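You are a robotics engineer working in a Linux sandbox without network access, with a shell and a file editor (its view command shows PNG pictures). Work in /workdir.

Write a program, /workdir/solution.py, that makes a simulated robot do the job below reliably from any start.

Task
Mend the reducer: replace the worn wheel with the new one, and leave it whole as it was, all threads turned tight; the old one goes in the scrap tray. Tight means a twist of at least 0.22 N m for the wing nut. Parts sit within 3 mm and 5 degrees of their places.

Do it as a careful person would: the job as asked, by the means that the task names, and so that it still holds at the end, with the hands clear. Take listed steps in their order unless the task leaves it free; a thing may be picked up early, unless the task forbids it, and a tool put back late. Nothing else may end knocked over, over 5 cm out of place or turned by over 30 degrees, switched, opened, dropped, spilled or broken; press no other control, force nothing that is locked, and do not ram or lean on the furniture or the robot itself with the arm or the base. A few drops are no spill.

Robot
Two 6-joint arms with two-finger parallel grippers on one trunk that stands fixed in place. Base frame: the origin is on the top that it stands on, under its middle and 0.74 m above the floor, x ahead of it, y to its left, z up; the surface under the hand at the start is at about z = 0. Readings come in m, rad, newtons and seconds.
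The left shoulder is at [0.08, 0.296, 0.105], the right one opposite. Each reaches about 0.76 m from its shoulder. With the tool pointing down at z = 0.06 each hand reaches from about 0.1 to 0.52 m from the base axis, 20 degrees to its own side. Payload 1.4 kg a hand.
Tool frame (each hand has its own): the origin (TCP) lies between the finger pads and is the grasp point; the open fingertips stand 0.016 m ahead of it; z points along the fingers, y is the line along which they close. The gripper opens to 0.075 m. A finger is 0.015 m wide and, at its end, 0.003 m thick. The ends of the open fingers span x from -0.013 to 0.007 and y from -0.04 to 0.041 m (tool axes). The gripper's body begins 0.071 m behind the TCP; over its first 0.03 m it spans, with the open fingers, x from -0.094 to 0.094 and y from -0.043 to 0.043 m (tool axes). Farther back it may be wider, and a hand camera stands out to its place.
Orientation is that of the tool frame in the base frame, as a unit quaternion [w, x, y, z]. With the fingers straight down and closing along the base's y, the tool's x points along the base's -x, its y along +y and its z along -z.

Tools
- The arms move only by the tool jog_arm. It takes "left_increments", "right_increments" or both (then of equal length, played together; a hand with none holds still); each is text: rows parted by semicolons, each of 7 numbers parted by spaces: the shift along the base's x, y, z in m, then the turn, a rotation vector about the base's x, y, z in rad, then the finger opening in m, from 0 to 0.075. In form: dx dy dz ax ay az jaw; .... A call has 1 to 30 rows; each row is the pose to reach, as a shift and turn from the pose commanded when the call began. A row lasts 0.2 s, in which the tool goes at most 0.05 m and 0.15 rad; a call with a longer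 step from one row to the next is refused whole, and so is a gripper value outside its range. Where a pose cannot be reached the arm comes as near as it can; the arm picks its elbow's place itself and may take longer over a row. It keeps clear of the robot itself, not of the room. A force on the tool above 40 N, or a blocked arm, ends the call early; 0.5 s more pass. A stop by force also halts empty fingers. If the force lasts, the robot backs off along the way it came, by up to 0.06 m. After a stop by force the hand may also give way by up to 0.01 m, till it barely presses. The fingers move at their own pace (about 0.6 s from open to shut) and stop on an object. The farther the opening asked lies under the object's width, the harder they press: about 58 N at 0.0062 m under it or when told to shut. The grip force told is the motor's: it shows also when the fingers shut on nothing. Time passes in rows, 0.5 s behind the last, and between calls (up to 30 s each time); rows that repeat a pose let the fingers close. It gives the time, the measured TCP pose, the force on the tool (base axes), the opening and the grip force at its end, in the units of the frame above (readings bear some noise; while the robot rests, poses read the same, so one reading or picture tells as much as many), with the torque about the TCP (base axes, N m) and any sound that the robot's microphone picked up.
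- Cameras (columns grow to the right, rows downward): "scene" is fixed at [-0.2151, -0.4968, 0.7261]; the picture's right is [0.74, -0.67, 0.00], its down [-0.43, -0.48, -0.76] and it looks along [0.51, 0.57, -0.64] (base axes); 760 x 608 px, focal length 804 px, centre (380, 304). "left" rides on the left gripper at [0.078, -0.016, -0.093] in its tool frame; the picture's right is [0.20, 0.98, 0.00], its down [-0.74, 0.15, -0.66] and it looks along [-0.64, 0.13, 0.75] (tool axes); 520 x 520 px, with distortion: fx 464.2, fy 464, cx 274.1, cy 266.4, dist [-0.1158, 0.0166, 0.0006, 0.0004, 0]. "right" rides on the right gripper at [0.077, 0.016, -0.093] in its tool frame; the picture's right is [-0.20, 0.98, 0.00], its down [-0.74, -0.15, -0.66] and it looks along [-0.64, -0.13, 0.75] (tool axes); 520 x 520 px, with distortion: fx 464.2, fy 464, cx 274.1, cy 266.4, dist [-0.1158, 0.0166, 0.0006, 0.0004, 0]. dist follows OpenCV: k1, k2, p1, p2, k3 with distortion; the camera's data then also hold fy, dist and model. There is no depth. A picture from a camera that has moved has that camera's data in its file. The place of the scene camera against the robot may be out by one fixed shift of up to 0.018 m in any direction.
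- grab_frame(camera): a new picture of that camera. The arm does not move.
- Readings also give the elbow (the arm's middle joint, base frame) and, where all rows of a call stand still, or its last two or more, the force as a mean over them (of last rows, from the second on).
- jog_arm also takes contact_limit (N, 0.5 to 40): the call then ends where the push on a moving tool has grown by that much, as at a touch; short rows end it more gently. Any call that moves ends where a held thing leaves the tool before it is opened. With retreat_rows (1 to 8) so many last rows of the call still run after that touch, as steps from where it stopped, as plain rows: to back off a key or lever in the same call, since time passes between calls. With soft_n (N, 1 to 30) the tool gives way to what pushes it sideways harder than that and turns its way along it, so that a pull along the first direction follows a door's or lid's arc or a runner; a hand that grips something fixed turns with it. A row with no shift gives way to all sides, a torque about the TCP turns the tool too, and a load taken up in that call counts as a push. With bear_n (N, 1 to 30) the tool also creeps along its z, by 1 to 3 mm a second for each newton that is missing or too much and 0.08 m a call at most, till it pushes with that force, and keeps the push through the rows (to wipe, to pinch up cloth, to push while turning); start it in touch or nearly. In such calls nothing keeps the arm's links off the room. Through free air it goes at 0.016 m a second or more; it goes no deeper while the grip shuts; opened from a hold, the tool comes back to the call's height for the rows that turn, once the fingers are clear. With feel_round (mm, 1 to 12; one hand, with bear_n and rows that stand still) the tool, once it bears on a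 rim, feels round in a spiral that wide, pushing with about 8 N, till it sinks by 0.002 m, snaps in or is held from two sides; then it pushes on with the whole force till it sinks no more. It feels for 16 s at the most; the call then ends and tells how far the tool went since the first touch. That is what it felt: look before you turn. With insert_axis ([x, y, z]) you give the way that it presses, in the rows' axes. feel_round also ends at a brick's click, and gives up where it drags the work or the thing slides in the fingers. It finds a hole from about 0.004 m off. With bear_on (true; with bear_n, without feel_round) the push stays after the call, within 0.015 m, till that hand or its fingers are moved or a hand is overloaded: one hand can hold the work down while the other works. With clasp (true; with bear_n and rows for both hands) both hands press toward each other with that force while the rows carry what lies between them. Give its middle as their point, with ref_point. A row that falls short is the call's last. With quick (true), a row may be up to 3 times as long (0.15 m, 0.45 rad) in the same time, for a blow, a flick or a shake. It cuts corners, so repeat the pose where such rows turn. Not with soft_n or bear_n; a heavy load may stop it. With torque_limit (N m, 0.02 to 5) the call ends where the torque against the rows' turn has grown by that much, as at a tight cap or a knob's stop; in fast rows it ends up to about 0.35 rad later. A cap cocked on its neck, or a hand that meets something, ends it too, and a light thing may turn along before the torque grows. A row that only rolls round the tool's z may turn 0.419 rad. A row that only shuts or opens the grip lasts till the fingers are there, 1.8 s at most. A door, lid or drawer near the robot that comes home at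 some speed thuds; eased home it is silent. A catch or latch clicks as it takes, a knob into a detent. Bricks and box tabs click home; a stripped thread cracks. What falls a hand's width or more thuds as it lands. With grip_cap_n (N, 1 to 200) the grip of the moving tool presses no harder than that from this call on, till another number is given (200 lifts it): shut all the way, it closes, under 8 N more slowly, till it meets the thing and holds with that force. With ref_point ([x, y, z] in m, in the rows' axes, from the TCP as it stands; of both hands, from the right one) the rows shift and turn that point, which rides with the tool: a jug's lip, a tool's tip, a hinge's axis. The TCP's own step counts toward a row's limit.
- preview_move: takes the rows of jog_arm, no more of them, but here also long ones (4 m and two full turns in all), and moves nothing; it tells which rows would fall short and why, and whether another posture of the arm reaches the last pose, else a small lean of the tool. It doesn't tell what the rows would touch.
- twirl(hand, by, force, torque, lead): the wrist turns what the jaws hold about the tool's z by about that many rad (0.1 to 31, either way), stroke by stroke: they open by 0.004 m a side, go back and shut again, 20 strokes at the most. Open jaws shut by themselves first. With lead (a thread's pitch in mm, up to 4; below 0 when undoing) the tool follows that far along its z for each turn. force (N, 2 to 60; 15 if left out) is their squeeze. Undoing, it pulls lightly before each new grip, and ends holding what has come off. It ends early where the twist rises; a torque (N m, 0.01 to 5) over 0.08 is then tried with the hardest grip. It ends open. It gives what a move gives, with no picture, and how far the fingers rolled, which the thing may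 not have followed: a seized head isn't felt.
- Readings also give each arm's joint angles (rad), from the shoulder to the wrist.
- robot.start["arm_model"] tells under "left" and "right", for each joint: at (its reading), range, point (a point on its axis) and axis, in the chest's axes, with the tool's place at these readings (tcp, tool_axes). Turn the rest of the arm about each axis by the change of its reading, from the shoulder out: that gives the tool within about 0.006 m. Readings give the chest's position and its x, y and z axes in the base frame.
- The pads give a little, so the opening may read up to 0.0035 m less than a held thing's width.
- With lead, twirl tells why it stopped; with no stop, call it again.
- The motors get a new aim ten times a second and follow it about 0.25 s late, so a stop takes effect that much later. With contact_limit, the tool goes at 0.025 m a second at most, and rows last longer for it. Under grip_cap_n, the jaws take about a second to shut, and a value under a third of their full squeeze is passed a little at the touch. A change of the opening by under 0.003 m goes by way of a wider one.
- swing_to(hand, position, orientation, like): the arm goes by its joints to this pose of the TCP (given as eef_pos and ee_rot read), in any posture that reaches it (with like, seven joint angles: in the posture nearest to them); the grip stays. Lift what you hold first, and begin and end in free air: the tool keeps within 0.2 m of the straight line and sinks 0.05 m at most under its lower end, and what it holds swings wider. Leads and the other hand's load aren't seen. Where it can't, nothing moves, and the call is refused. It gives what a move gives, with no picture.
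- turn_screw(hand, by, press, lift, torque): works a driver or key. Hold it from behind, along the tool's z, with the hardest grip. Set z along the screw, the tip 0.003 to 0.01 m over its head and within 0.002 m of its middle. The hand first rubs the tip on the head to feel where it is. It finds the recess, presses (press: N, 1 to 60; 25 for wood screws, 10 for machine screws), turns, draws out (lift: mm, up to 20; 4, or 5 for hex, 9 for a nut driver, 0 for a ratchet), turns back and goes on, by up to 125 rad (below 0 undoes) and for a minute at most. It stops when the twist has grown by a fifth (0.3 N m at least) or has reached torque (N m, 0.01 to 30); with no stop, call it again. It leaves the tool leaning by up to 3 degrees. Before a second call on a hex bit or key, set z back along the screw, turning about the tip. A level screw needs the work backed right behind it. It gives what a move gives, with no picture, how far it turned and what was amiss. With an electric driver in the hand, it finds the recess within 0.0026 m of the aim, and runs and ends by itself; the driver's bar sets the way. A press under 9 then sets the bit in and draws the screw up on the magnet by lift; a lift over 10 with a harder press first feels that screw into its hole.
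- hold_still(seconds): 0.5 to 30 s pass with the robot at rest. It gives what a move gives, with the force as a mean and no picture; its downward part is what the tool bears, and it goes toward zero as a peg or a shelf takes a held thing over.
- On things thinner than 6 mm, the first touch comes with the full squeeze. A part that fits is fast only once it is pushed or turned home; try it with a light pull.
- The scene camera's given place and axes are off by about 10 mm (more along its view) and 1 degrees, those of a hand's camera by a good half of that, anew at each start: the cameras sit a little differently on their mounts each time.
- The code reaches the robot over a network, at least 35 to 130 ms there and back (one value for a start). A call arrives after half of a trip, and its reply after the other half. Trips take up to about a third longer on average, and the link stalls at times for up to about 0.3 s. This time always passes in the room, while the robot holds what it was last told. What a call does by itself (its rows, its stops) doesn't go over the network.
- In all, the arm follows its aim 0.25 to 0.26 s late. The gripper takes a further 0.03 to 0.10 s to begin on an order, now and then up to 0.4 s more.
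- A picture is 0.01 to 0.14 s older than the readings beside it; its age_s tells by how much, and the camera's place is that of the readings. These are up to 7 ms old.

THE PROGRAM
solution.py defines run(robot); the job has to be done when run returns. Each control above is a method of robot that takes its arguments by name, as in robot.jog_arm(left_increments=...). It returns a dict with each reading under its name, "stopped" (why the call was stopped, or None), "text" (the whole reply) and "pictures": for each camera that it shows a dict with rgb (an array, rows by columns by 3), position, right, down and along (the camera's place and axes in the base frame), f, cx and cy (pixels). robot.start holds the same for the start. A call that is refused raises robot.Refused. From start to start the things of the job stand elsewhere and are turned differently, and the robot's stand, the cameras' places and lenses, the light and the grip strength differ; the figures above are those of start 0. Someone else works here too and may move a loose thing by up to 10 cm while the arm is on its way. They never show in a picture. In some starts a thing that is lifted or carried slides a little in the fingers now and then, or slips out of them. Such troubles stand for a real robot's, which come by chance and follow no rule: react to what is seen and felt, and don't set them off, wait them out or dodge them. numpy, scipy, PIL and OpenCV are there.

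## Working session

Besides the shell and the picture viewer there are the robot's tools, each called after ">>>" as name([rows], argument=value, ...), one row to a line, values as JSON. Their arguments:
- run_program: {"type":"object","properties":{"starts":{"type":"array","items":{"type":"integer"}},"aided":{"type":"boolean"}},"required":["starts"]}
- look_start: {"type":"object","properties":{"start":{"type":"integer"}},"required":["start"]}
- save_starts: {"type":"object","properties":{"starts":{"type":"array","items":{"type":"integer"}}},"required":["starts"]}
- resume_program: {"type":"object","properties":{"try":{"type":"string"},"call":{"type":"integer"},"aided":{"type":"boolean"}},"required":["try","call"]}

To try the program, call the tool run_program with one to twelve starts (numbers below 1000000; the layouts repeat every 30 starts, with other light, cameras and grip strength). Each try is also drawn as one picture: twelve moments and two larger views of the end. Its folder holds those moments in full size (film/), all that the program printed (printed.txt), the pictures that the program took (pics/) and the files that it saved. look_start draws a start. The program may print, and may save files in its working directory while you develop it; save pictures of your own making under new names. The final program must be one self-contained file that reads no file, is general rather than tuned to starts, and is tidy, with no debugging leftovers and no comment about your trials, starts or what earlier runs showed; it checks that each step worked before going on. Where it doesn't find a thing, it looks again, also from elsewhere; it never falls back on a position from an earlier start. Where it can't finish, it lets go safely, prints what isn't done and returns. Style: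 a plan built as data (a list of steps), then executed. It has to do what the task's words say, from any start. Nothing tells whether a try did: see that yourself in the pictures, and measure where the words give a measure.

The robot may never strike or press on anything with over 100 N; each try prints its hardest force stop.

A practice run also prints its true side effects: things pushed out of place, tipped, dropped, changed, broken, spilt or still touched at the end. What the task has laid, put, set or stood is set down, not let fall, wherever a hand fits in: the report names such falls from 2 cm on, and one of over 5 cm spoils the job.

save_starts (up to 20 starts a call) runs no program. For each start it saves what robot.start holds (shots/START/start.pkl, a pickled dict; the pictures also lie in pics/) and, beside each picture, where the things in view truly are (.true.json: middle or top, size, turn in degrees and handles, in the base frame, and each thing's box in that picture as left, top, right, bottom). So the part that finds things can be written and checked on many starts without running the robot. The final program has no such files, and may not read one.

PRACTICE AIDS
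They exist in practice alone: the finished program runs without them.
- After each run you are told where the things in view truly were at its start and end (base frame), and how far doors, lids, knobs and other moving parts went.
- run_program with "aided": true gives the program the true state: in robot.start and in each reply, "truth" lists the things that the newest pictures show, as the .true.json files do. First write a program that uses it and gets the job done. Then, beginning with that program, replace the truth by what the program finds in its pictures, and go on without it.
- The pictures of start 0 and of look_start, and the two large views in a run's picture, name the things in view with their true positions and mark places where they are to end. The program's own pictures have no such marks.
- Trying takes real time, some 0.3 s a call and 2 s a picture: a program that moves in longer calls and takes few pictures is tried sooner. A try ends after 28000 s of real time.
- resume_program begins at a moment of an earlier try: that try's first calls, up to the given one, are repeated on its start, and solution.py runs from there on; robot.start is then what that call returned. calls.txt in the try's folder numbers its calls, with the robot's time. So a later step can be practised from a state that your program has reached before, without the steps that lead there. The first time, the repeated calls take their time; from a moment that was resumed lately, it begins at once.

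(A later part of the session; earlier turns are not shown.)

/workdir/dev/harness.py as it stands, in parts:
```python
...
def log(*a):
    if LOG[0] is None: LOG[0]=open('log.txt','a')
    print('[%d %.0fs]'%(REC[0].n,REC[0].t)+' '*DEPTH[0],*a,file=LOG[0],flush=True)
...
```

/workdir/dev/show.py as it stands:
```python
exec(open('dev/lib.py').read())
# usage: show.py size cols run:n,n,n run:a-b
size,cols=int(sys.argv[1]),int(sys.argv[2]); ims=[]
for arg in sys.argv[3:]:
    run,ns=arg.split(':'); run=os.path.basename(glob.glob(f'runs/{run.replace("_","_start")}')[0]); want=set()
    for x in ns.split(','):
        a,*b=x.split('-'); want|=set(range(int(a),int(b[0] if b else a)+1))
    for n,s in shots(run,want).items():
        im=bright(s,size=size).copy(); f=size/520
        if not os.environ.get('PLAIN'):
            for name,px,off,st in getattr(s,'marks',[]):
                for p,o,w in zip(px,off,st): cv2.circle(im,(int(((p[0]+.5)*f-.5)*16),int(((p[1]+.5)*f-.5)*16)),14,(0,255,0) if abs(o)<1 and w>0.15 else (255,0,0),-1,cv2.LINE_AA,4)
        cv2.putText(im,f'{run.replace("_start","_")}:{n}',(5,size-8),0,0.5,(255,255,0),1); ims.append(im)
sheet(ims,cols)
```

>>> run_program(starts=[190,191,192,193,194,195,196,197,198,199,200,213], aided=true)

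```text
start 190: the program ran to its end; ended at 1243 s after 788 calls; force stops 0; side effects: none; picture: runs/032_start190/film.png
truly, at the start (base frame, m): keyed shaft middle [0.22, 0.15, 0.047], turned -180.0 degrees; new wheel middle [0.199, 0.012, 0.016], turned 126.0 degrees; side cover middle [0.22, 0.15, 0.061], turned -90.0 degrees; wing nut middle [0.18, 0.19, 0.069], turned -90.0 degrees; wing nut middle [0.26, 0.11, 0.069], turned -90.0 degrees; scrap tray top [0.336, -0.199, 0.004], turned -123.0 degrees; scrap tray middle [0.336, -0.199, 0.018], turned -123.0 degrees; reducer housing middle [0.227, 0.14, 0.036], turned -90.0 degrees; leaflet middle [0.465, 0.17, 0.133], turned -100.0 degrees
truly, at the end (base frame, m): keyed shaft middle [0.22, 0.15, 0.047], turned -180.0 degrees; new wheel middle [0.199, 0.012, 0.016], turned 126.0 degrees; side cover middle [0.22, 0.15, 0.061], turned -90.0 degrees; wing nut middle [0.318, 0.443, 0.011], turned -150.0 degrees; scrap tray middle [0.336, -0.199, 0.018], turned -123.0 degrees; reducer housing middle [0.227, 0.141, 0.036], turned -90.0 degrees; leaflet middle [0.487, 0.169, 0.133], turned -96.0 degrees
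take off the cover: test drop
take off the cover: the cover is not to be seen
take off the cover: the cover is not to be seen
take off the cover: the right hand does not get to its place
take off the cover: the cover is not to be seen
GAVE UP
end: call 788, 1243 s (real 2095)

start 191: the program ran to its end; ended at 1606 s after 1062 calls; force stops 0; side effects: wg housing was pushed out of place; picture: runs/032_start191/film.png
truly, at the start (base frame, m): keyed shaft middle [0.17, 0.2, 0.047], turned -180.0 degrees; new wheel middle [0.141, 0.01, 0.016], turned -69.0 degrees; side cover middle [0.17, 0.2, 0.061], turned -90.0 degrees; wing nut middle [0.13, 0.24, 0.069], turned -90.0 degrees; wing nut middle [0.21, 0.16, 0.069], turned -90.0 degrees; scrap tray top [0.289, -0.135, 0.004], turned -74.0 degrees; leaflet middle [0.406, 0.234, 0.133], turned -100.0 degrees; reducer housing middle [0.177, 0.19, 0.036], turned -90.0 degrees; scrap tray middle [0.289, -0.135, 0.018], turned -74.0 degrees
truly, at the end (base frame, m): keyed shaft middle [0.205, 0.121, 0.048], turned -143.0 degrees; new wheel middle [0.253, 0.255, 0.016], turned -151.0 degrees; steel spacer middle [0.34, 0.566, 0.006], turned 0.0 degrees; side cover middle [0.244, 0.466, 0.013], turned -10.0 degrees; worn wheel middle [0.289, -0.131, 0.02], turned -126.0 degrees; scrap tray top [0.289, -0.135, 0.004], turned -74.0 degrees; reducer housing middle [0.195, 0.126, 0.036], turned -91.0 degrees; scrap tray middle [0.289, -0.135, 0.018], turned -74.0 degrees; leaflet middle [0.454, 0.214, 0.133], turned -90.0 degrees
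take off the cover: test drop
take off the cover: the cover is not to be seen
put the worn wheel in the scrap tray: test drop
fit the new wheel: test drop
fit the new wheel: the new wheel does not go on
fit the new wheel: the new wheel does not go on
fit the new wheel: the new wheel does not go on
fit the new wheel: the new wheel does not go on
GAVE UP
end: call 1062, 1606 s (real 2909)

start 192: the program ran to its end; ended at 1225 s after 812 calls; force stops 0; side effects: none; picture: runs/032_start192/film.png
truly, at the start (base frame, m): keyed shaft middle [0.22, 0.15, 0.047], turned -180.0 degrees; new wheel middle [0.256, -0.017, 0.016], turned -101.0 degrees; side cover middle [0.22, 0.15, 0.061], turned -90.0 degrees; wing nut middle [0.18, 0.19, 0.069], turned -90.0 degrees; wing nut middle [0.26, 0.11, 0.069], turned -90.0 degrees; scrap tray top [0.226, -0.175, 0.004], turned -95.0 degrees; leaflet middle [0.432, 0.176, 0.133], turned -89.0 degrees; reducer housing middle [0.227, 0.14, 0.036], turned -90.0 degrees; scrap tray middle [0.226, -0.175, 0.018], turned -95.0 degrees
truly, at the end (base frame, m): keyed shaft middle [0.22, 0.147, 0.047], turned 179.0 degrees; new wheel middle [0.257, 0.234, 0.016], turned 125.0 degrees; steel spacer middle [0.36, 0.532, 0.006], turned -9.0 degrees; side cover middle [0.254, 0.451, 0.013], turned -37.0 degrees; worn wheel middle [0.225, -0.176, 0.02], turned 89.0 degrees; scrap tray middle [0.226, -0.175, 0.018], turned -95.0 degrees; reducer housing middle [0.226, 0.137, 0.036], turned -92.0 degrees; leaflet middle [0.442, 0.183, 0.133], turned -92.0 degrees
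take off the cover: test drop
put the worn wheel in the scrap tray: test drop
fit the new wheel: test drop
fit the new wheel: the new wheel does not get to its place
fit the new wheel: the left arm was stopped: stopped in row 12 (left hand): the held thing left the tool; the commanded pose is now the measured one
fit the new wheel: the left arm was stopped: stopped in row 1 (left hand): the held thing left the tool; the commanded pose is now the measured one
fit the new wheel: the new wheel does not get to its place
GAVE UP
end: call 812, 1224 s (real 2138)

start 193: the program ran to its end; ended at 1206 s after 850 calls; force stops 0; side effects: none; picture: runs/032_start193/film.png
truly, at the start (base frame, m): keyed shaft middle [0.22, 0.05, 0.047], turned -180.0 degrees; new wheel middle [0.256, -0.101, 0.016], turned 32.0 degrees; side cover middle [0.22, 0.05, 0.061], turned -90.0 degrees; wing nut middle [0.18, 0.09, 0.069], turned -90.0 degrees; wing nut middle [0.26, 0.01, 0.069], turned -90.0 degrees; scrap tray top [0.309, -0.249, 0.004], turned -89.0 degrees; scrap tray middle [0.309, -0.249, 0.018], turned -89.0 degrees; leaflet middle [0.473, 0.137, 0.133], turned -81.0 degrees; reducer housing middle [0.227, 0.04, 0.036], turned -90.0 degrees
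truly, at the end (base frame, m): keyed shaft middle [0.22, 0.05, 0.047], turned 178.0 degrees; side cover middle [0.22, 0.05, 0.061], turned -90.0 degrees; wing nut middle [0.18, 0.09, 0.069], turned 74.0 degrees; wing nut middle [0.26, 0.01, 0.069], turned 82.0 degrees; worn wheel middle [0.311, -0.252, 0.02], turned 71.0 degrees; scrap tray top [0.309, -0.249, 0.004], turned -89.0 degrees; scrap tray middle [0.309, -0.249, 0.018], turned -89.0 degrees; leaflet middle [0.473, 0.137, 0.133], turned -81.0 degrees; reducer housing middle [0.227, 0.04, 0.036], turned -90.0 degrees
take off the cover: test drop
put the worn wheel in the scrap tray: test drop
put the worn wheel in the scrap tray: the hand has no room for the worn wheel
fit the new wheel: the new wheel has slipped
fit the new wheel: the right arm was stopped: stopped in row 1 (right hand): the held thing left the tool; the commanded pose is now the measured one
fit the new wheel: test drop
fit the cover: test drop
end: call 850, 1206 s (real 2278)

start 194: the program ran to its end; ended at 1125 s after 783 calls; force stops 0; side effects: none; picture: runs/032_start194/film.png
truly, at the start (base frame, m): keyed shaft middle [0.22, 0.05, 0.047], turned -180.0 degrees; new wheel middle [0.078, -0.078, 0.016], turned -171.0 degrees; side cover middle [0.22, 0.05, 0.061], turned -90.0 degrees; wing nut middle [0.18, 0.09, 0.069], turned -90.0 degrees; wing nut middle [0.26, 0.01, 0.069], turned -90.0 degrees; scrap tray top [0.247, -0.281, 0.004], turned -61.0 degrees; scrap tray middle [0.247, -0.281, 0.018], turned -61.0 degrees; leaflet middle [0.451, 0.134, 0.133], turned -91.0 degrees; reducer housing middle [0.227, 0.04, 0.036], turned -90.0 degrees
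truly, at the end (base frame, m): keyed shaft middle [0.22, 0.05, 0.047], turned 180.0 degrees; side cover middle [0.22, 0.05, 0.061], turned -90.0 degrees; wing nut middle [0.26, 0.01, 0.069], turned 78.0 degrees; worn wheel middle [0.16, -0.108, 0.016], turned 58.0 degrees; scrap tray top [0.247, -0.281, 0.004], turned -61.0 degrees; scrap tray middle [0.247, -0.281, 0.018], turned -61.0 degrees; leaflet middle [0.462, 0.139, 0.133], turned -89.0 degrees; reducer housing middle [0.227, 0.041, 0.036], turned -90.0 degrees
take off the cover: test drop
put the worn wheel in the scrap tray: test drop
put the worn wheel in the scrap tray: the right arm was stopped: stopped in row 23 (right hand): the held thing left the tool; the commanded pose is now the measured one
put the worn wheel in the scrap tray: the right arm was stopped: stopped in row 20 (right hand): the arm was blocked; the commanded pose is now the measured one
put the worn wheel in the scrap tray: the right arm was stopped: stopped in row 13 (right hand): the arm was blocked (forearm on something outside); the commanded pose is now the measured one
put the worn wheel in the scrap tray: the right hand does not get to its place
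SKIPPED
fit the new wheel: test drop
fit the new wheel: the new wheel has slipped
fit the new wheel: the reducer is not where it was
fit the cover: test drop
end: call 783, 1125 s (real 2108)

start 195: the program ran to its end; ended at 980 s after 672 calls; force stops 0; side effects: none; picture: runs/032_start195/film.png
truly, at the start (base frame, m): keyed shaft middle [0.22, 0.15, 0.047], turned -180.0 degrees; new wheel middle [0.344, 0.152, 0.016], turned 9.0 degrees; side cover middle [0.22, 0.15, 0.061], turned -90.0 degrees; wing nut middle [0.18, 0.19, 0.069], turned -90.0 degrees; wing nut middle [0.26, 0.11, 0.069], turned -90.0 degrees; scrap tray top [0.174, -0.099, 0.004], turned 100.0 degrees; leaflet middle [0.539, 0.143, 0.133], turned -88.0 degrees; reducer housing middle [0.227, 0.14, 0.036], turned -90.0 degrees; scrap tray middle [0.174, -0.099, 0.018], turned 100.0 degrees
truly, at the end (base frame, m): keyed shaft middle [0.22, 0.15, 0.047], turned -179.0 degrees; side cover middle [0.22, 0.15, 0.061], turned -90.0 degrees; wing nut middle [0.18, 0.19, 0.069], turned 92.0 degrees; wing nut middle [0.26, 0.11, 0.069], turned 93.0 degrees; worn wheel middle [0.177, -0.101, 0.02], turned 42.0 degrees; reducer housing middle [0.227, 0.14, 0.036], turned -90.0 degrees; scrap tray middle [0.174, -0.099, 0.018], turned 100.0 degrees; leaflet middle [0.539, 0.143, 0.133], turned -88.0 degrees
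take off the cover: test drop
put the worn wheel in the scrap tray: test drop
fit the new wheel: test drop
fit the cover: test drop
end: call 672, 980 s (real 1933)

start 196: the program ran to its end; ended at 853 s after 612 calls; force stops 0; side effects: none; picture: runs/032_start196/film.png
truly, at the start (base frame, m): keyed shaft middle [0.22, 0.15, 0.047], turned -180.0 degrees; new wheel middle [0.282, 0.0, 0.016], turned 49.0 degrees; side cover middle [0.22, 0.15, 0.061], turned -90.0 degrees; wing nut middle [0.18, 0.19, 0.069], turned -90.0 degrees; wing nut middle [0.26, 0.11, 0.069], turned -90.0 degrees; scrap tray top [0.311, -0.201, 0.004], turned -91.0 degrees; scrap tray middle [0.311, -0.201, 0.018], turned -91.0 degrees; leaflet middle [0.491, 0.252, 0.133], turned -74.0 degrees; reducer housing middle [0.227, 0.14, 0.036], turned -90.0 degrees
truly, at the end (base frame, m): wing nut middle [0.147, 0.421, 0.011], turned -125.0 degrees; wing nut middle [0.187, 0.572, 0.011], turned 70.0 degrees; worn wheel middle [0.313, -0.201, 0.02], turned -20.0 degrees; scrap tray top [0.311, -0.201, 0.004], turned -91.0 degrees; scrap tray middle [0.311, -0.201, 0.018], turned -91.0 degrees; reducer housing middle [0.227, 0.14, 0.036], turned -90.0 degrees; leaflet middle [0.493, 0.252, 0.133], turned -74.0 degrees
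take off the cover: test drop
put the worn wheel in the scrap tray: test drop
fit the new wheel: test drop
fit the cover: test drop
put on the first wing nut: the first wing nut is not where it was
put on the first wing nut: no arm can move the first wing nut
put on the first wing nut: no arm can move the first wing nut
put on the first wing nut: no arm can move the first wing nut
put on the first wing nut: no arm can move the first wing nut
GAVE UP
end: call 612, 853 s (real 1518)

start 197: the program ran to its end; ended at 776 s after 486 calls; force stops 0; side effects: none; picture: runs/032_start197/film.png
truly, at the start (base frame, m): keyed shaft middle [0.22, -0.15, 0.047], turned -180.0 degrees; new wheel middle [0.162, -0.023, 0.016], turned 53.0 degrees; side cover middle [0.22, -0.15, 0.061], turned -90.0 degrees; wing nut middle [0.18, -0.11, 0.069], turned -90.0 degrees; wing nut middle [0.26, -0.19, 0.069], turned -90.0 degrees; scrap tray top [0.185, -0.517, 0.004], turned -123.0 degrees; leaflet middle [0.514, -0.207, 0.133], turned -86.0 degrees; reducer housing middle [0.227, -0.16, 0.036], turned -90.0 degrees; scrap tray middle [0.185, -0.517, 0.018], turned -123.0 degrees
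truly, at the end (base frame, m): keyed shaft middle [0.22, -0.15, 0.047], turned 180.0 degrees; new wheel middle [0.22, -0.15, 0.034], turned 180.0 degrees; steel spacer middle [0.22, -0.15, 0.056], turned -90.0 degrees; side cover middle [0.246, -0.318, 0.013], turned 78.0 degrees; wing nut middle [0.334, -0.449, 0.011], turned -30.0 degrees; wing nut middle [0.358, -0.373, 0.011], turned -69.0 degrees; worn wheel middle [0.183, -0.516, 0.02], turned -19.0 degrees; scrap tray top [0.185, -0.517, 0.004], turned -123.0 degrees; scrap tray middle [0.185, -0.517, 0.018], turned -123.0 degrees; reducer housing middle [0.227, -0.159, 0.036], turned -90.0 degrees; leaflet middle [0.514, -0.207, 0.133], turned -86.0 degrees
take off the cover: test drop
put the worn wheel in the scrap tray: test drop
fit the new wheel: test drop
fit the cover: test drop
fit the cover: the fingers missed the cover
fit the cover: the fingers missed the cover
fit the cover: the fingers missed the cover
fit the cover: the fingers missed the cover
GAVE UP
end: call 486, 776 s (real 1316)

start 198: the program ran to its end; ended at 1271 s after 863 calls; force stops 0; side effects: none; picture: runs/032_start198/film.png
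truly, at the start (base frame, m): keyed shaft middle [0.22, 0.05, 0.047], turned -180.0 degrees; new wheel middle [0.2, -0.091, 0.016], turned 124.0 degrees; side cover middle [0.22, 0.05, 0.061], turned -90.0 degrees; wing nut middle [0.18, 0.09, 0.069], turned -90.0 degrees; wing nut middle [0.26, 0.01, 0.069], turned -90.0 degrees; scrap tray top [0.304, -0.261, 0.004], turned -82.0 degrees; scrap tray middle [0.304, -0.261, 0.018], turned -82.0 degrees; leaflet middle [0.545, 0.126, 0.133], turned -88.0 degrees; reducer housing middle [0.227, 0.04, 0.036], turned -90.0 degrees
truly, at the end (base frame, m): keyed shaft middle [0.22, 0.05, 0.047], turned 180.0 degrees; side cover middle [0.22, 0.05, 0.061], turned -90.0 degrees; wing nut middle [0.26, 0.01, 0.069], turned 76.0 degrees; worn wheel middle [0.122, -0.073, 0.016], turned 83.0 degrees; scrap tray top [0.304, -0.261, 0.004], turned -82.0 degrees; scrap tray middle [0.304, -0.261, 0.018], turned -82.0 degrees; reducer housing middle [0.227, 0.04, 0.036], turned -90.0 degrees; leaflet middle [0.545, 0.126, 0.133], turned -88.0 degrees
take off the cover: test drop
put the worn wheel in the scrap tray: test drop
put the worn wheel in the scrap tray: the right hand does not get to its place
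put the worn wheel in the scrap tray: the right hand does not get to its place
put the worn wheel in the scrap tray: the right hand does not get to its place
put the worn wheel in the scrap tray: the right hand does not get to its place
SKIPPED
fit the new wheel: test drop
end: call 863, 1270 s (real 2415)

start 199: the program ran to its end; ended at 1083 s after 740 calls; force stops 0; side effects: none; picture: runs/032_start199/film.png
truly, at the start (base frame, m): keyed shaft middle [0.22, 0.15, 0.047], turned -180.0 degrees; new wheel middle [0.335, -0.015, 0.016], turned 113.0 degrees; side cover middle [0.22, 0.15, 0.061], turned -90.0 degrees; wing nut middle [0.18, 0.19, 0.069], turned -90.0 degrees; wing nut middle [0.26, 0.11, 0.069], turned -90.0 degrees; scrap tray top [0.337, -0.194, 0.004], turned -105.0 degrees; leaflet middle [0.505, 0.205, 0.133], turned -91.0 degrees; scrap tray middle [0.337, -0.194, 0.018], turned -105.0 degrees; reducer housing middle [0.227, 0.14, 0.036], turned -90.0 degrees
truly, at the end (base frame, m): keyed shaft middle [0.22, 0.15, 0.047], turned 180.0 degrees; side cover middle [0.22, 0.15, 0.061], turned -90.0 degrees; wing nut middle [0.18, 0.19, 0.069], turned 91.0 degrees; wing nut middle [0.26, 0.11, 0.069], turned -79.0 degrees; worn wheel middle [0.339, -0.193, 0.02], turned -22.0 degrees; scrap tray top [0.337, -0.194, 0.004], turned -105.0 degrees; scrap tray middle [0.337, -0.194, 0.018], turned -105.0 degrees; reducer housing middle [0.227, 0.14, 0.036], turned -90.0 degrees; leaflet middle [0.505, 0.205, 0.133], turned -91.0 degrees
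take off the cover: test drop
put the worn wheel in the scrap tray: test drop
fit the new wheel: test drop
fit the cover: test drop
end: call 740, 1083 s (real 2084)

start 200: the program ran to its end; ended at 1206 s after 834 calls; force stops 0; side effects: none; picture: runs/032_start200/film.png
truly, at the start (base frame, m): keyed shaft middle [0.22, 0.1, 0.047], turned -180.0 degrees; new wheel middle [0.251, -0.071, 0.016], turned -124.0 degrees; side cover middle [0.22, 0.1, 0.061], turned -90.0 degrees; wing nut middle [0.18, 0.14, 0.069], turned -90.0 degrees; wing nut middle [0.26, 0.06, 0.069], turned -90.0 degrees; scrap tray top [0.216, -0.239, 0.004], turned -78.0 degrees; leaflet middle [0.542, 0.185, 0.133], turned -94.0 degrees; scrap tray middle [0.216, -0.239, 0.018], turned -78.0 degrees; reducer housing middle [0.227, 0.09, 0.036], turned -90.0 degrees
truly, at the end (base frame, m): keyed shaft middle [0.22, 0.1, 0.047], turned -180.0 degrees; side cover middle [0.22, 0.1, 0.061], turned -90.0 degrees; wing nut middle [0.26, 0.06, 0.069], turned -111.0 degrees; worn wheel middle [0.217, -0.241, 0.02], turned -150.0 degrees; scrap tray top [0.216, -0.239, 0.004], turned -78.0 degrees; scrap tray middle [0.216, -0.239, 0.018], turned -78.0 degrees; reducer housing middle [0.227, 0.091, 0.036], turned -90.0 degrees; leaflet middle [0.542, 0.185, 0.133], turned -94.0 degrees
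take off the cover: test drop
put the worn wheel in the scrap tray: test drop
fit the new wheel: test drop
fit the new wheel: the left arm was stopped: stopped in row 8 (left hand): the held thing left the tool; the commanded pose is now the measured one
fit the new wheel: the left arm was stopped: stopped in row 8 (left hand): the held thing left the tool; the commanded pose is now the measured one
fit the cover: test drop
fit the cover: the left arm was stopped: stopped in row 7 (left hand): the held thing left the tool; the commanded pose is now the measured one
end: call 834, 1205 s (real 2316)

start 213: the program ran to its end; ended at 693 s after 467 calls; force stops 0; side effects: none; picture: runs/032_start213/film.png
truly, at the start (base frame, m): keyed shaft middle [0.17, 0.15, 0.047], turned -180.0 degrees; new wheel middle [0.247, 0.01, 0.016], turned 159.0 degrees; side cover middle [0.17, 0.15, 0.061], turned -90.0 degrees; wing nut middle [0.13, 0.19, 0.069], turned -90.0 degrees; wing nut middle [0.21, 0.11, 0.069], turned -90.0 degrees; scrap tray top [0.225, -0.121, 0.004], turned -98.0 degrees; reducer housing middle [0.177, 0.14, 0.036], turned -90.0 degrees; leaflet middle [0.456, 0.088, 0.133], turned -87.0 degrees; scrap tray middle [0.225, -0.121, 0.018], turned -98.0 degrees
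truly, at the end (base frame, m): keyed shaft middle [0.199, 0.134, 0.047], turned 170.0 degrees; new wheel middle [0.344, 0.234, 0.016], turned -44.0 degrees; steel spacer middle [0.331, 0.503, 0.006], turned -1.0 degrees; side cover middle [0.289, 0.37, 0.013], turned -62.0 degrees; wing nut middle [0.193, 0.466, 0.011], turned -131.0 degrees; wing nut middle [0.191, 0.551, 0.011], turned -121.0 degrees; reducer housing middle [0.206, 0.124, 0.036], turned -90.0 degrees; scrap tray middle [0.225, -0.121, 0.018], turned -98.0 degrees; leaflet middle [0.473, 0.089, 0.133], turned -90.0 degrees
take off the cover: test drop
put the worn wheel in the scrap tray: test drop
fit the new wheel: test drop
fit the new wheel: the left hand does not get to its place
fit the new wheel: the left arm was stopped: stopped in row 20 (left hand): the arm was blocked (forearm on something outside); the commanded pose is now the measured one
fit the new wheel: the left arm was stopped: stopped in row 9 (left hand): the arm was blocked (forearm on something outside); the commanded pose is now the measured one
fit the new wheel: the left hand does not get to its place
GAVE UP
end: call 467, 693 s (real 1250)
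```

```bash
cd /workdir && cat dev/ctx.sh dev/moved.py; grep -E "DROP|TROUBLE|any_pose|first_clear|=====  *[789]" runs/032_start190/log.txt | cut -c1-170 | head -30
```

```text
#!/bin/bash
# ctx.sh run_start pattern before after [max]
grep -v preview_move runs/${1/_/_start}/log.txt | grep -m${5:-1} -B$3 -A$4 -E "$2" | sed -E 's/ +/ /g; s/ l0.0//g; s/; the commanded.*//' | cut -c1-185
import glob,pickle,sys,os,re,numpy as np
# usage: moved.py run : things that moved while they were not the step's part
for d in sorted(glob.glob(f'runs/{sys.argv[1].replace("_","_start")}*')):
    if not os.path.exists(d+'/shots.pkl'): continue
    steps=[(int(m[1]),m[2]) for m in re.finditer(r'\[(\d+) \S+ +===== \d+ (.*)',open(d+'/log.txt').read())]
    last={}; out=[]
    with open(d+'/shots.pkl','rb') as f:
        while True:
            try: s=pickle.load(f)
            except EOFError: break
            for t in s['truth'] or []:
                if 'centre' not in t or t['name'] not in('new wheel','scrap tray','leaflet','reducer housing','side cover','steel spacer','worn wheel'): continue
                v=np.r_[np.array(t['centre'])*1000,t['yaw']]; n=t['name']
                if n in last:
                    k,u=last[n]; names=[b for i,(a,b) in enumerate(steps) if a<=s['n'] and (i+1==len(steps) or steps[i+1][0]>=k)]
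                    key={'side cover':'cover','steel spacer':'spacer'}.get(n,n if 'wheel' in n else '#')
                    e=v-u; e[3]=(e[3]+180)%360-180
                    if not any(key in b for b in names) and (np.abs(e[:3]).max()>1.5 or abs(e[3])>1.5 and 'spacer' not in n): out.append(f'{n} {k}-{s["n"]} {e.round(0).astype(int).tolist()}')
                last[n]=(s['n'],v)
    print(d,'; '.join(out))
[164 293s] ===== 7 take off the cover
[186 317s]   DROP cover 17.67376544142141 row 2 0 27
[187 319s]   !!!! TROUBLE test drop
[197 330s]   any_pose sc 0.27 n736 tilt 69 [361.5  29.8  49.6]  TRUE [220 150 48] y-90.0 l0
[205 348s]   any_pose sc 0.27 n729 tilt 60 [377.3  19.1  72.1]  TRUE [220 150 48] y-90.0 l0
[214 367s]   any_pose sc 0.28 n478 tilt 9 [391.1  20.3  28.1]  TRUE [220 150 48] y-90.0 l0
[222 382s]   any_pose sc 0.27 n727 tilt 62 [366.1  21.8  49.9]  TRUE [220 150 48] y-90.0 l0
[243 418s]   any_pose sc 0.32 n712 tilt 61 [378.2  21.3  66.9]  TRUE [220 150 48] y-90.0 l0
[264 455s]   any_pose sc 0.30 n715 tilt 60 [378.2  18.6  73.8]  TRUE [220 150 48] y-90.0 l0
[471 711s] !!!! TROUBLE the cover is not to be seen
[481 723s]   any_pose sc 0.25 n708 tilt 64 [365.5  21.   49. ]  TRUE [220 150 48] y-90.0 l0
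[489 741s]   any_pose sc 0.32 n733 tilt 60 [378.   18.4  73.2]  TRUE [220 150 48] y-90.0 l0
[498 759s]   any_pose sc 0.30 n493 tilt 15 [394.   17.5  20.3]  TRUE [220 150 48] y-90.0 l0
[506 773s]   any_pose sc 0.28 n715 tilt 60 [367.   20.8  52.8]  TRUE [220 150 48] y-90.0 l0
[527 808s]   any_pose sc 0.33 n724 tilt 61 [380.1  21.6  67.2]  TRUE [220 150 48] y-90.0 l0
[548 844s]   any_pose sc 0.28 n508 tilt 16 [395.1  19.7  21.4]  TRUE [220 150 48] y-90.0 l0
[560 864s] !!!! TROUBLE the cover is not to be seen
[570 875s]   any_pose sc 0.30 n673 tilt 60 [379.5  18.1  73.8]  TRUE [220 150 48] y-90.0 l0
[578 894s]   any_pose sc 0.28 n713 tilt 60 [379.1  19.   74.1]  TRUE [220 150 48] y-90.0 l0
[587 912s]   any_pose sc 0.30 n477 tilt 16 [394.7  18.4  22.9]  TRUE [220 150 48] y-90.0 l0
[595 928s]   any_pose sc 0.28 n716 tilt 63 [367.2  22.3  50.5]  TRUE [220 150 48] y-90.0 l0
[616 965s]   any_pose sc 0.36 n673 tilt 64 [367.1  24.2  39.2]  TRUE [220 150 48] y-90.0 l0
[617 965s]  first_clear hand [358.   26.4  48.2] y-5.5 l34.1 w 37.2 cost 0.47 of best 0.47 part tilt 30
[630 986s]  !!!! TROUBLE the right hand does not get to its place
[641 1006s]   any_pose sc 0.29 n749 tilt 28 [420.1  17.2  33.7]  TRUE [220 150 48] y-90.0 l0
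[649 1026s]   any_pose sc 0.31 n702 tilt 60 [410.4  11.3  73. ]  TRUE [220 150 48] y-90.0 l0
[658 1046s]   any_pose sc 0.25 n698 tilt 73 [451.5 107.7  67.7]  TRUE [220 150 48] y-90.0 l0
[666 1062s]   any_pose sc 0.29 n728 tilt 30 [418.5  17.9  35.8]  TRUE [220 150 48] y-90.0 l0
[687 1098s]   any_pose sc 0.34 n696 tilt 62 [410.1  14.9  67.1]  TRUE [220 150 48] y-90.0 l0
[708 1136s]   any_pose sc 0.24 n756 tilt 53 [423.  119.6  32.2]  TRUE [220 150 48] y-90.0 l0
```

```bash
cd /workdir && python3 dev/moved.py 032 | cut -c1-200 | head -60
```

```text
runs/032_start190 leaflet 621-635 [19, -1, 0, 4]
runs/032_start191 side cover 68-87 [17, -64, 0, -1]; reducer housing 68-87 [17, -63, 0, -1]; leaflet 141-143 [4, -2, 0, 0]; leaflet 176-178 [2, 0, 0, 0]; leaflet 215-217 [13, -2, 8, 0]; leaflet 217-21
runs/032_start192 leaflet 243-245 [10, 7, 0, -3]
runs/032_start193 
runs/032_start194 leaflet 354-365 [11, 4, 0, 2]
runs/032_start195 
runs/032_start196 leaflet 526-537 [2, 0, 0, 0]
runs/032_start197 
runs/032_start198 
runs/032_start199 
runs/032_start200 
runs/032_start213 side cover 68-82 [29, -16, 0, 0]; reducer housing 68-82 [29, -16, 0, 0]; leaflet 415-429 [17, 1, 0, -3]
```

```bash
cd /workdir && python3 dev/show.py 360 4 032_190:191,193,195,199 && python3 dev/moved.py 032_191; grep -E "DROP|TROUBLE|any_pose|first_clear|=====|next_leg" runs/032_start191/log.txt | cut -c1-150 | sed -n 5,40p
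```

```text
runs/032_start191 side cover 68-87 [17, -64, 0, -1]; reducer housing 68-87 [17, -63, 0, -1]; leaflet 141-143 [4, -2, 0, 0]; leaflet 176-178 [2, 0, 0, 0]; leaflet 215-217 [13, -2, 8, 0]; leaflet 217-219 [-3, -4, -8, 2]; leaflet 219-221 [2, -2, 0, 1]; leaflet 223-225 [3, 0, 2, 0]; leaflet 225-227 [-2, -1, -2, 0]; leaflet 227-229 [3, -3, 0, 2]; leaflet 232-234 [11, -1, 7, 0]; leaflet 234-236 [-4, -2, -7, 1]; leaflet 238-240 [21, 0, 9, 1]; leaflet 240-242 [-4, -3, -9, 3]
[56 69s] ===== 4 make room to turn the wing nuts
[91 112s] ===== 5 take off the first wing nut
[124 195s] next_leg cost 0.2 grip 0 goal [176. 576.   0.] y70.0 l0.0 None first wing nut [137.5 176.2  64.6] y-95.0 l0.0
[141 223s] ===== 6 take off the second wing nut
[174 309s] next_leg cost 0.9 grip 180 goal [256. 592.   0.] y-120.0 l0.0 None second wing nut [217.5  95.6  64.3] y-173.5 l0.0
[191 338s] ===== 7 take off the cover
[196 346s] next_leg cost 0.0 grip 315 goal [232. 464.   0.] y80.0 l0.0 None cover [177.8 136.2  47.9] y-0.9 l0.0
[210 366s]   DROP cover 10.538339806207444 row 2 2 30
[211 367s]   !!!! TROUBLE test drop
[221 380s]   any_pose sc 0.27 n751 tilt 59 [334.   86.1  91.1]  TRUE [187 137 48] y-91.0 l0
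[229 401s]   any_pose sc 0.26 n786 tilt 60 [323.7  81.4  54.8]  TRUE [187 137 48] y-91.0 l0
[238 421s]   any_pose sc 0.27 n752 tilt 56 [355.9  72.3  86. ]  TRUE [187 137 48] y-91.0 l0
[246 439s]   any_pose sc 0.31 n678 tilt 55 [380.8  60.2  88. ]  TRUE [187 137 48] y-91.0 l0
[266 473s]   any_pose sc 0.28 n781 tilt 20 [394.7  60.6  27.9]  TRUE [187 137 48] y-91.0 l0
[288 510s]   any_pose sc 0.30 n743 tilt 60 [381.6  54.3  74.1]  TRUE [187 137 48] y-91.0 l0
[315 549s] !!!! TROUBLE the cover is not to be seen
[325 562s]   any_pose sc 0.29 n753 tilt 60 [379.3  57.3  67. ]  TRUE [187 137 48] y-91.0 l0
[333 582s]   any_pose sc 0.30 n780 tilt 60 [366.   57.5  48.8]  TRUE [187 137 48] y-91.0 l0
[342 601s]   any_pose sc 0.27 n761 tilt 59 [365.3  64.6  51.4]  TRUE [187 137 48] y-91.0 l0
[350 618s]   any_pose sc 0.31 n762 tilt 57 [368.5  64.9  47.6]  TRUE [187 137 48] y-91.0 l0
[371 654s]   any_pose sc 0.33 n796 tilt 62 [381.   51.8  66.8]  TRUE [187 137 48] y-91.0 l0
[392 691s]   any_pose sc 0.26 n806 tilt 17 [392.7  72.2  22.3]  TRUE [187 137 48] y-91.0 l0
[409 716s] next_leg cost 0.0 grip 315 goal [232. 464.   0.] y80.0 l0.0 None cover [173.6 140.7  43.7] y-0.8 l0.0
[435 750s] ===== 8 take off the spacer
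[440 756s] next_leg cost 0.0 grip 310 goal [328. 564.   0.] y90.0 l0.0 None spacer [176.4 139.1  49.3] y-1.0 l0.0
[459 790s] ===== 9 put the worn wheel in the scrap tray
[467 803s] next_leg cost 4.9 grip 310 goal [ 272.8 -140.7    1.2] y86.4 l0.0 scrap tray worn wheel [176.5 138.5  17.9] y-0.6 l0.0
[481 819s]   DROP worn wheel 17.2279518918251 row 2 1 27
[482 820s]   !!!! TROUBLE test drop
[496 842s]   any_pose sc 0.33 n653 tilt 150 [179.3 132.3  39.8]  TRUE [187 136 18] y165.0 l0
[504 856s]   any_pose sc 0.35 n614 tilt 30 [181.2 133.2  38.3]  TRUE [187 136 18] y165.0 l0
[506 856s]  first_clear hand [174.8 138.8  56.3] y-40.4 l19.5 w 29.3 cost 0.13 of best 0.13 part tilt 10
[513 870s]   first_clear hand [253.3 251.5  34.9] y-20.0 l10.0 w 29.3 cost 0.02 of best 0.02 part tilt 0
[526 887s]   any_pose sc 0.64 n959 tilt 1 [241.7 256.2  14.4]  TRUE [254 256 0] y-173.0 l0
[530 894s] next_leg cost 4.9 grip 330 goal [ 273.1 -140.4    1.1] y66.3 l0.0 scrap tray worn wheel [241.6 257.4   0.3] y19.1 l0.0
[548 916s] ===== 10 fit the new wheel
```

View /workdir/pics/a.png

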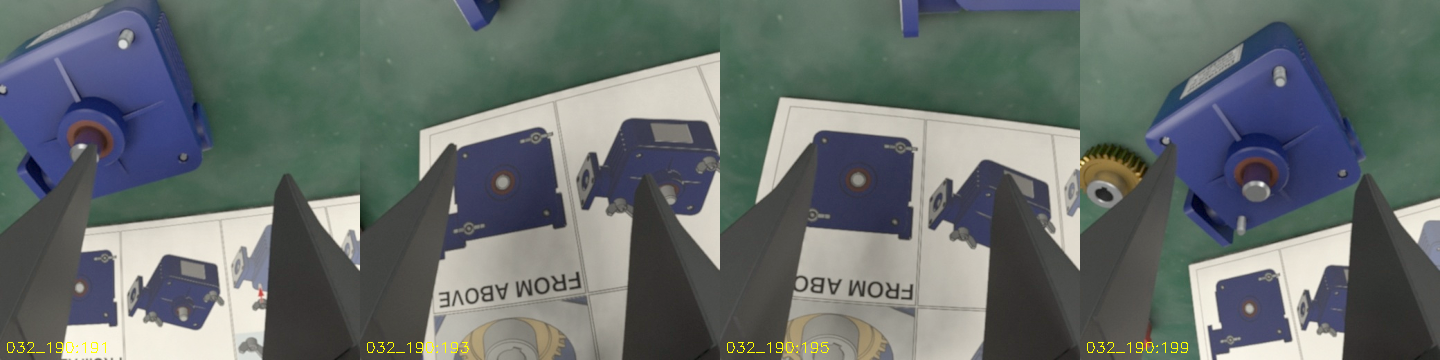

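```bash
cd /workdir && cat > dev/key.sh <<'EOF'
#!/bin/bash
# key.sh run_start stepnumber [max]
awk -v k="$2" '/=====/{on=($4==k)} on' runs/${1/_/_start}/log.txt | grep -E "DROP|TROUBLE|any_pose|first_clear|=====|next_leg|shut" | sed -E 's/ +/ /g; s/ l0.0//g; s/; the commanded.*//; s/ [0-9]+s\]/]/; s/the (left|right) arm was stopped: stopped//' | cut -c1-135 | head -${3:-40}
EOF
chmod +x dev/key.sh; dev/key.sh 032_192 10 36; dev/key.sh 032_200 10 20
```

```text
[357] ===== 10 fit the new wheel
[362] next_leg cost 1.0 grip 90 goal [206.2 139.9 18. ] y179.5 reducer new wheel [240.6 -27.9 1. ] y-100.7
[370] shut left hand [240. -28.2 35.4] y-10.9 l0.1 w 29.1 calls 1 new wheel [239.1 -28.4 1.4] y-101.1
[372] DROP new wheel 88.86823655049929 row 9 94 84
[373] !!!! TROUBLE test drop
[383] any_pose sc 0.65 n828 tilt 179 [235.3 -16.7 17.5] TRUE [251 -6 0] y134.0 l180
[384] first_clear hand [230.8 -14.3 29.6] y-25.4 l40.0 w 60.5 cost 2.31 of best 2.22 part tilt 140
[390] shut left hand [230.5 -15. 31.8] y-25.5 l39.4 w 61.8 calls 1 new wheel [235.6 -16.8 33.3] y144.6 l0.9
[392] first_clear hand [243.4 260.3 37.9] y80.0 l40.0 w 60.5 cost 3.12 of best 2.80 part tilt 100
[407] any_pose sc 0.62 n843 tilt 159 [236.9 226. 19.2] TRUE [249 236 -10] y-124.0 l159
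[408] first_clear hand [234.3 227.3 32.2] y48.6 l21.9 w 60.5 cost 2.34 of best 1.99 part tilt 145
[413] shut left hand [232.7 225.5 33.2] y48.3 l22.2 w 61.8 calls 1 new wheel [236.4 230.5 35.4] y-3.0 l20.5
[415] first_clear hand [243.4 260.5 38. ] y80.0 l40.0 w 60.5 cost 3.25 of best 2.93 part tilt 105
[429] any_pose sc 0.66 n828 tilt 179 [240.1 227.8 14.7] TRUE [253 238 0] y-84.0 l180
[430] first_clear hand [238.5 232.2 27.2] y-71.5 l35.5 w 60.5 cost 2.38 of best 2.22 part tilt 145
[437] shut left hand [239.8 227.7 26.5] y-72.6 l35.1 w 61.4 calls 1 new wheel [241.9 224.2 30.4] y-62.7 l1.0
[439] first_clear hand [243.4 260.5 38. ] y80.0 l40.0 w 60.5 cost 3.25 of best 2.93 part tilt 105
[455] any_pose sc 0.59 n828 tilt 180 [237.2 227.6 15.1] TRUE [250 237 0] y67.0 l180
[456] first_clear hand [236.1 232.1 27.6] y-76.2 l35.0 w 60.5 cost 2.39 of best 2.23 part tilt 145
[462] shut left hand [236.1 231.3 29.2] y-76.1 l36.0 w 61.4 calls 1 new wheel [236.7 228. 31.7] y-66.1 l0.8
[464] first_clear hand [243.4 260.5 38. ] y80.0 l40.0 w 60.5 cost 3.25 of best 2.93 part tilt 105
[479] any_pose sc 0.59 n828 tilt 180 [236.2 227.3 15.1] TRUE [249 237 0] y-143.0 l180
[480] first_clear hand [234.9 231.7 27.7] y-73.9 l35.3 w 60.5 cost 2.39 of best 2.23 part tilt 145
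[486] shut left hand [234.8 232.4 28.6] y-73.7 l35.9 w 61.4 calls 1 new wheel [235.5 228.4 31.7] y-83.8 l0.7
[488] first_clear hand [243.4 260.5 38. ] y80.0 l40.0 w 60.5 cost 3.25 of best 2.93 part tilt 105
[503] any_pose sc 0.63 n824 tilt 180 [242.6 226.5 14.6] TRUE [255 237 0] y18.0 l180
[504] first_clear hand [241.5 231. 27.1] y-76.8 l35.1 w 60.5 cost 2.39 of best 2.23 part tilt 145
[512] shut left hand [242.3 228.4 26.9] y-76.5 l35.1 w 61.4 calls 1 new wheel [243. 223.7 30.6] y-66.6 l0.6
[514] first_clear hand [243.4 260.5 38. ] y80.0 l40.0 w 60.5 cost 3.25 of best 2.93 part tilt 105
[530] any_pose sc 0.59 n830 tilt 178 [237.3 226.3 15.7] TRUE [251 237 0] y175.0 l180
[531] first_clear hand [236.2 231.2 28.1] y-77.0 l36.9 w 60.5 cost 2.41 of best 2.22 part tilt 145
[536] shut left hand [236.2 232.6 28.4] y-76.3 l36.2 w 61.6 calls 1 new wheel [237. 227.2 31.7] y-66.2 l0.9
[538] first_clear hand [243.4 260.5 38. ] y80.0 l40.0 w 60.5 cost 3.25 of best 2.93 part tilt 105
[545] !!!! TROUBLE the new wheel does not get to its place
[555] any_pose sc 0.62 n827 tilt 180 [236. 226.2 14.7] TRUE [249 236 0] y-32.0 l180
[556] first_clear hand [235.4 230.8 27.2] y-81.7 l35.3 w 60.5 cost 2.41 of best 2.23 part tilt 145
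[304] ===== 10 fit the new wheel
[308] next_leg cost 0.3 grip 200 goal [144. -36. 0.] y-150.0 None new wheel [246.1 -73.9 -2.3] y-123.6
[317] shut right hand [244.6 -74. 31.6] y76.1 l0.5 w 29.4 calls 1 new wheel [245.2 -73.2 -1.4] y-123.7
[330] next_leg cost 0.3 grip 100 goal [216.4 99.6 18. ] y-179.7 reducer new wheel [147.1 -34.5 0.2] y-150.3
[336] shut left hand [147.3 -34.5 34.5] y-50.0 l0.2 w 29.2 calls 1 new wheel [146.9 -34.4 0.8] y-150.3
[338] DROP new wheel 56.31977492984337 row 7 57 44
[339] !!!! TROUBLE test drop
[349] any_pose sc 0.56 n834 tilt 179 [196.5 -11. 18.3] TRUE [200 -11 0] y169.0 l180
[350] first_clear hand [193.1 -7.4 30.5] y-47.1 l39.1 w 60.5 cost 2.27 of best 2.22 part tilt 140
[357] shut left hand [194.5 -9.9 31.9] y-47.8 l38.2 w 61.5 calls 1 new wheel [197.2 -13.6 33.4] y132.1 l2.1
[359] first_clear hand [167.1 -17.4 38.6] y-140.0 l35.0 w 60.5 cost 3.14 of best 2.80 part tilt 105
[374] any_pose sc 0.67 n788 tilt 180 [197.2 8.5 15.1] TRUE [200 9 0] y79.0 l180
[375] first_clear hand [195. 5.2 28.1] y-123.0 l29.8 w 60.5 cost 2.43 of best 2.23 part tilt 150
[380] shut left hand [194.1 6.9 28.5] y-123.1 l30.6 w 61.5 calls 1 new wheel [196.3 9.7 33. ] y66.8 l0.2
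[384] first_clear hand [97.7 93.1 37.9] y-60.0 l40.0 w 60.5 cost 3.14 of best 3.06 part tilt 110
[385] !!!! TROUBLE  in row 8 (left hand): the held thing left the tool
[395] any_pose sc 0.65 n834 tilt 179 [191.1 -1.2 15.5] TRUE [195 0 0] y82.0 l180
[396] first_clear hand [187.2 -4.5 27.7] y-140.7 l39.5 w 60.5 cost 2.42 of best 2.23 part tilt 140
[403] shut left hand [185.3 -4.4 30.6] y-140.6 l40.6 w 61.3 calls 1 new wheel [190.8 -0.2 33.6] y-170.8 l0.3
[408] first_clear hand [132.6 -15.7 38. ] y-80.0 l40.0 w 60.5 cost 2.89 of best 2.80 part tilt 100
```

```bash
cd /workdir && for r in 192 200; do dev/ctx.sh 032_$r 'TROUBLE.*left the tool' 5 0 3 | cut -c1-150; done; grep -c "TROUBLE.*left the tool" runs/0{24,29,30,31,32}_*/log.txt | grep -v ":0"
```

```text
[615 932s] shut left hand [234. 227.4 28.6] y-82.2 l35.4 w 61.8 calls 1 new wheel [235. 224. 31.3] y57.8 l0.8
[616 934s] lay_down ...
[617 934s] first_clear hand [243.4 260.5 38. ] y80.0 l40.0 w 60.5 cost 3.25 of best 2.93 part tilt 105
[617 934s] set_down new wheel [244. 264. 34.2] y-112.3 l75.0 ...
[619 944s] ! jog_arm: stopped in row 12 (left hand): the held thing left the tool
[619 944s] !!!! TROUBLE the left arm was stopped: stopped in row 12 (left hand): the held thing left the tool
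[619 944s] recover ...
[620 945s] ! jog_arm: stopped in row 1 (left hand): the held thing left the tool
[620 945s] !!!! TROUBLE the left arm was stopped: stopped in row 1 (left hand): the held thing left the tool
[380 605s] shut left hand [194.1 6.9 28.5] y-123.1 l30.6 w 61.5 calls 1 new wheel [196.3 9.7 33. ] y66.8 l0.2
[381 607s] lay_down ...
[384 607s] first_clear hand [97.7 93.1 37.9] y-60.0 l40.0 w 60.5 cost 3.14 of best 3.06 part tilt 110
[384 607s] set_down new wheel [96. 96. 34.8] y123.5 l70.0 ...
[385 610s] ! jog_arm: stopped in row 8 (left hand): the held thing left the tool
[385 610s] !!!! TROUBLE the left arm was stopped: stopped in row 8 (left hand): the held thing left the tool
--
[465 710s] grasp new wheel [130.5 -3.6 0.8] y-118.8
[467 712s] check_hold sc 0.84/0.85/0.85/0.85/0.85/0.84 n176 local [-0.1 -0. 33.2] rot [0.2 0.2] new wheel [131.3 -3.5 7.4] y-118.7 l0.1 TRUE [135 -4 6
[467 712s] take new wheel [131.3 -3.5 7.4] y-118.7 l0.1
[467 712s] slide_on new wheel [216.4 99.6 18. ] y-179.7 ...
[468 714s] ! jog_arm: stopped in row 8 (left hand): the held thing left the tool
[468 714s] !!!! TROUBLE the left arm was stopped: stopped in row 8 (left hand): the held thing left the tool
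--
[590 858s] grasp cover [276.4 209.5 -0.8] y-4.6
[592 860s] check_hold sc 0.79/0.79/0.79/0.79/0.79/0.79 n232 local [-0.3 0. 25.8] rot [ 0.5 -0.1] cover [277.2 209.4 10.6] y-4.4 TRUE [281 209 11] y-94
[592 860s] take cover [277.2 209.4 10.6] y-4.4
[592 860s] slide_on cover [216.5 99.6 48. ] y0.3 ...
[593 862s] ! jog_arm: stopped in row 7 (left hand): the held thing left the tool
[593 862s] !!!! TROUBLE the left arm was stopped: stopped in row 7 (left hand): the held thing left the tool
runs/029_start102/log.txt:1
runs/029_start96/log.txt:2
runs/030_start142/log.txt:1
runs/030_start144/log.txt:2
runs/031_start158/log.txt:1
runs/032_start192/log.txt:2
runs/032_start193/log.txt:1
runs/032_start194/log.txt:1
runs/032_start200/log.txt:3
```

```bash
cd /workdir && dev/key.sh 032_197 12 14; dev/key.sh 032_198 9 22; dev/key.sh 032_213 10 14
```

```text
[403] ===== 12 fit the cover
[407] next_leg cost 0.2 grip 45 goal [ 227. -149.4 48. ] y0.0 reducer cover [ 283.1 -311.5 0.3] y-10.3
[415] shut right hand [ 283.6 -311.7 26.3] y34.7 l0.3 w 37.2 calls 1 cover [ 284.3 -311.7 0.4] y-10.3
[417] DROP cover 78.23464873556608 row 7 90 62
[418] !!!! TROUBLE test drop
[428] any_pose sc 0.63 n791 tilt 0 [ 254. -317.4 27. ] TRUE [246 -318 0] y78.0 l180
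[429] first_clear hand [ 253.9 -317.4 40.5] y-1.8 l0.1 w 37.2 cost 0.00 of best 0.00 part tilt 0
[435] !!!! TROUBLE the fingers missed the cover
[445] any_pose sc 0.64 n802 tilt 0 [ 254.1 -317. 27.4] TRUE [246 -318 0] y78.0 l180
[446] first_clear hand [ 254.1 -317. 40.9] y-21.5 l0.1 w 37.2 cost 0.01 of best 0.01 part tilt 0
[451] !!!! TROUBLE the fingers missed the cover
[461] any_pose sc 0.61 n806 tilt 1 [ 254.3 -317.3 26.7] TRUE [246 -318 0] y78.0 l180
[462] first_clear hand [ 254.2 -317.3 40.2] y18.3 l0.6 w 37.2 cost 0.02 of best 0.02 part tilt 0
[467] !!!! TROUBLE the fingers missed the cover
[246] ===== 9 put the worn wheel in the scrap tray
[254] next_leg cost 0.0 grip 300 goal [120. -8. 0.] y-20.0 None worn wheel [230.3 54.5 18.1] y0.2
[262] shut left hand [229.8 54. 52. ] y-60.1 l0.1 w 29.4 calls 1 worn wheel [230. 54.3 18.1] y0.2
[270] DROP worn wheel 63.115131298988146 row 5 62 74
[271] !!!! TROUBLE test drop
[284] any_pose sc 0.64 n834 tilt 179 [119.7 5.6 16. ] TRUE [111 -1 0] y21.0 l180
[285] first_clear hand [118.7 0.6 28.2] y78.6 l39.5 w 60.5 cost 2.26 of best 2.22 part tilt 140
[291] shut right hand [119.5 2.5 29. ] y78.1 l40.0 w 61.7 calls 1 worn wheel [119.9 8. 32. ] y128.2 l0.6
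[293] first_clear hand [124.9 -41. 38.3] y100.0 l20.0 w 60.5 cost 3.22 of best 2.80 part tilt 120
[308] any_pose sc 0.52 n828 tilt 178 [128.5 -68.5 16.2] TRUE [120 -75 0] y40.0 l180
[309] first_clear hand [129.2 -73.4 28.4] y102.0 l39.4 w 60.5 cost 2.29 of best 2.23 part tilt 140
[316] shut right hand [129.6 -73.3 27.2] y101.7 l38.7 w 61.7 calls 1 worn wheel [128.8 -67.2 31.4] y-128.0 l0.8
[318] first_clear hand [124.9 -41. 38.3] y100.0 l20.0 w 60.5 cost 3.22 of best 2.80 part tilt 120
[332] any_pose sc 0.62 n828 tilt 178 [129. -68. 16.7] TRUE [121 -73 0] y41.0 l180
[336] first_clear hand [129.2 -72.9 28.9] y96.2 l38.7 w 60.5 cost 2.27 of best 2.22 part tilt 140
[343] shut right hand [129.5 -70.4 26.5] y96.0 l39.0 w 61.7 calls 1 worn wheel [129.3 -64.7 31.4] y-44.0 l0.9
[345] first_clear hand [124.9 -41. 38.3] y100.0 l20.0 w 60.5 cost 3.22 of best 2.80 part tilt 120
[360] any_pose sc 0.65 n828 tilt 179 [128.7 -67.6 14.7] TRUE [120 -74 0] y40.0 l180
[362] first_clear hand [127. -71.8 27.3] y71.6 l34.6 w 60.5 cost 2.29 of best 2.22 part tilt 145
[365] !!!! TROUBLE the right hand does not get to its place
[377] any_pose sc 0.63 n828 tilt 179 [128.6 -68.8 15.7] TRUE [120 -74 0] y40.0 l180
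[378] first_clear hand [129.3 -73.8 27.9] y97.4 l39.4 w 60.5 cost 2.28 of best 2.24 part tilt 140
[366] ===== 10 fit the new wheel
[370] next_leg cost 0.0 grip 130 goal [185.5 139.4 18. ] y-178.5 reducer new wheel [236.7 16.9 0.1] y160.7
[377] shut left hand [236.6 16.4 34.7] y-69.3 l0.4 w 29.2 calls 1 new wheel [236.3 16.5 0.2] y160.7
[379] DROP new wheel 25.026021128637968 row 8 26 6
[380] !!!! TROUBLE test drop
[390] any_pose sc 0.43 n810 tilt 95 [188.9 136.4 66.2] TRUE [209 118 22] y-152.0 l85
[394] first_clear hand [189.9 135.4 73.2] y-57.9 l35.0 w 60.5 cost 0.81 of best 0.75 part tilt 60
[399] !!!! TROUBLE the left hand does not get to its place
[409] any_pose sc 0.46 n803 tilt 97 [188.6 136.2 65.9] TRUE [209 118 22] y-152.0 l85
[413] first_clear hand [189.3 134.6 73.4] y-55.3 l32.5 w 60.5 cost 1.88 of best 1.73 part tilt 65
[420] shut left hand [189.7 134. 71. ] y-57.2 l31.0 w 61.4 calls 1 new wheel [197.5 122.7 67.5] y-83.2 l83.9
[422] first_clear hand [237.6 252. 34. ] y-0.0 l25.0 w 60.5 cost 1.18 of best 0.83 part tilt 40
[423] !!!! TROUBLE  in row 20 (left hand): the arm was blocked (forearm on something outside)
[424] first_clear hand [237.6 252. 34. ] y-0.0 l25.0 w 60.5 cost 1.18 of best 0.83 part tilt 40
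```

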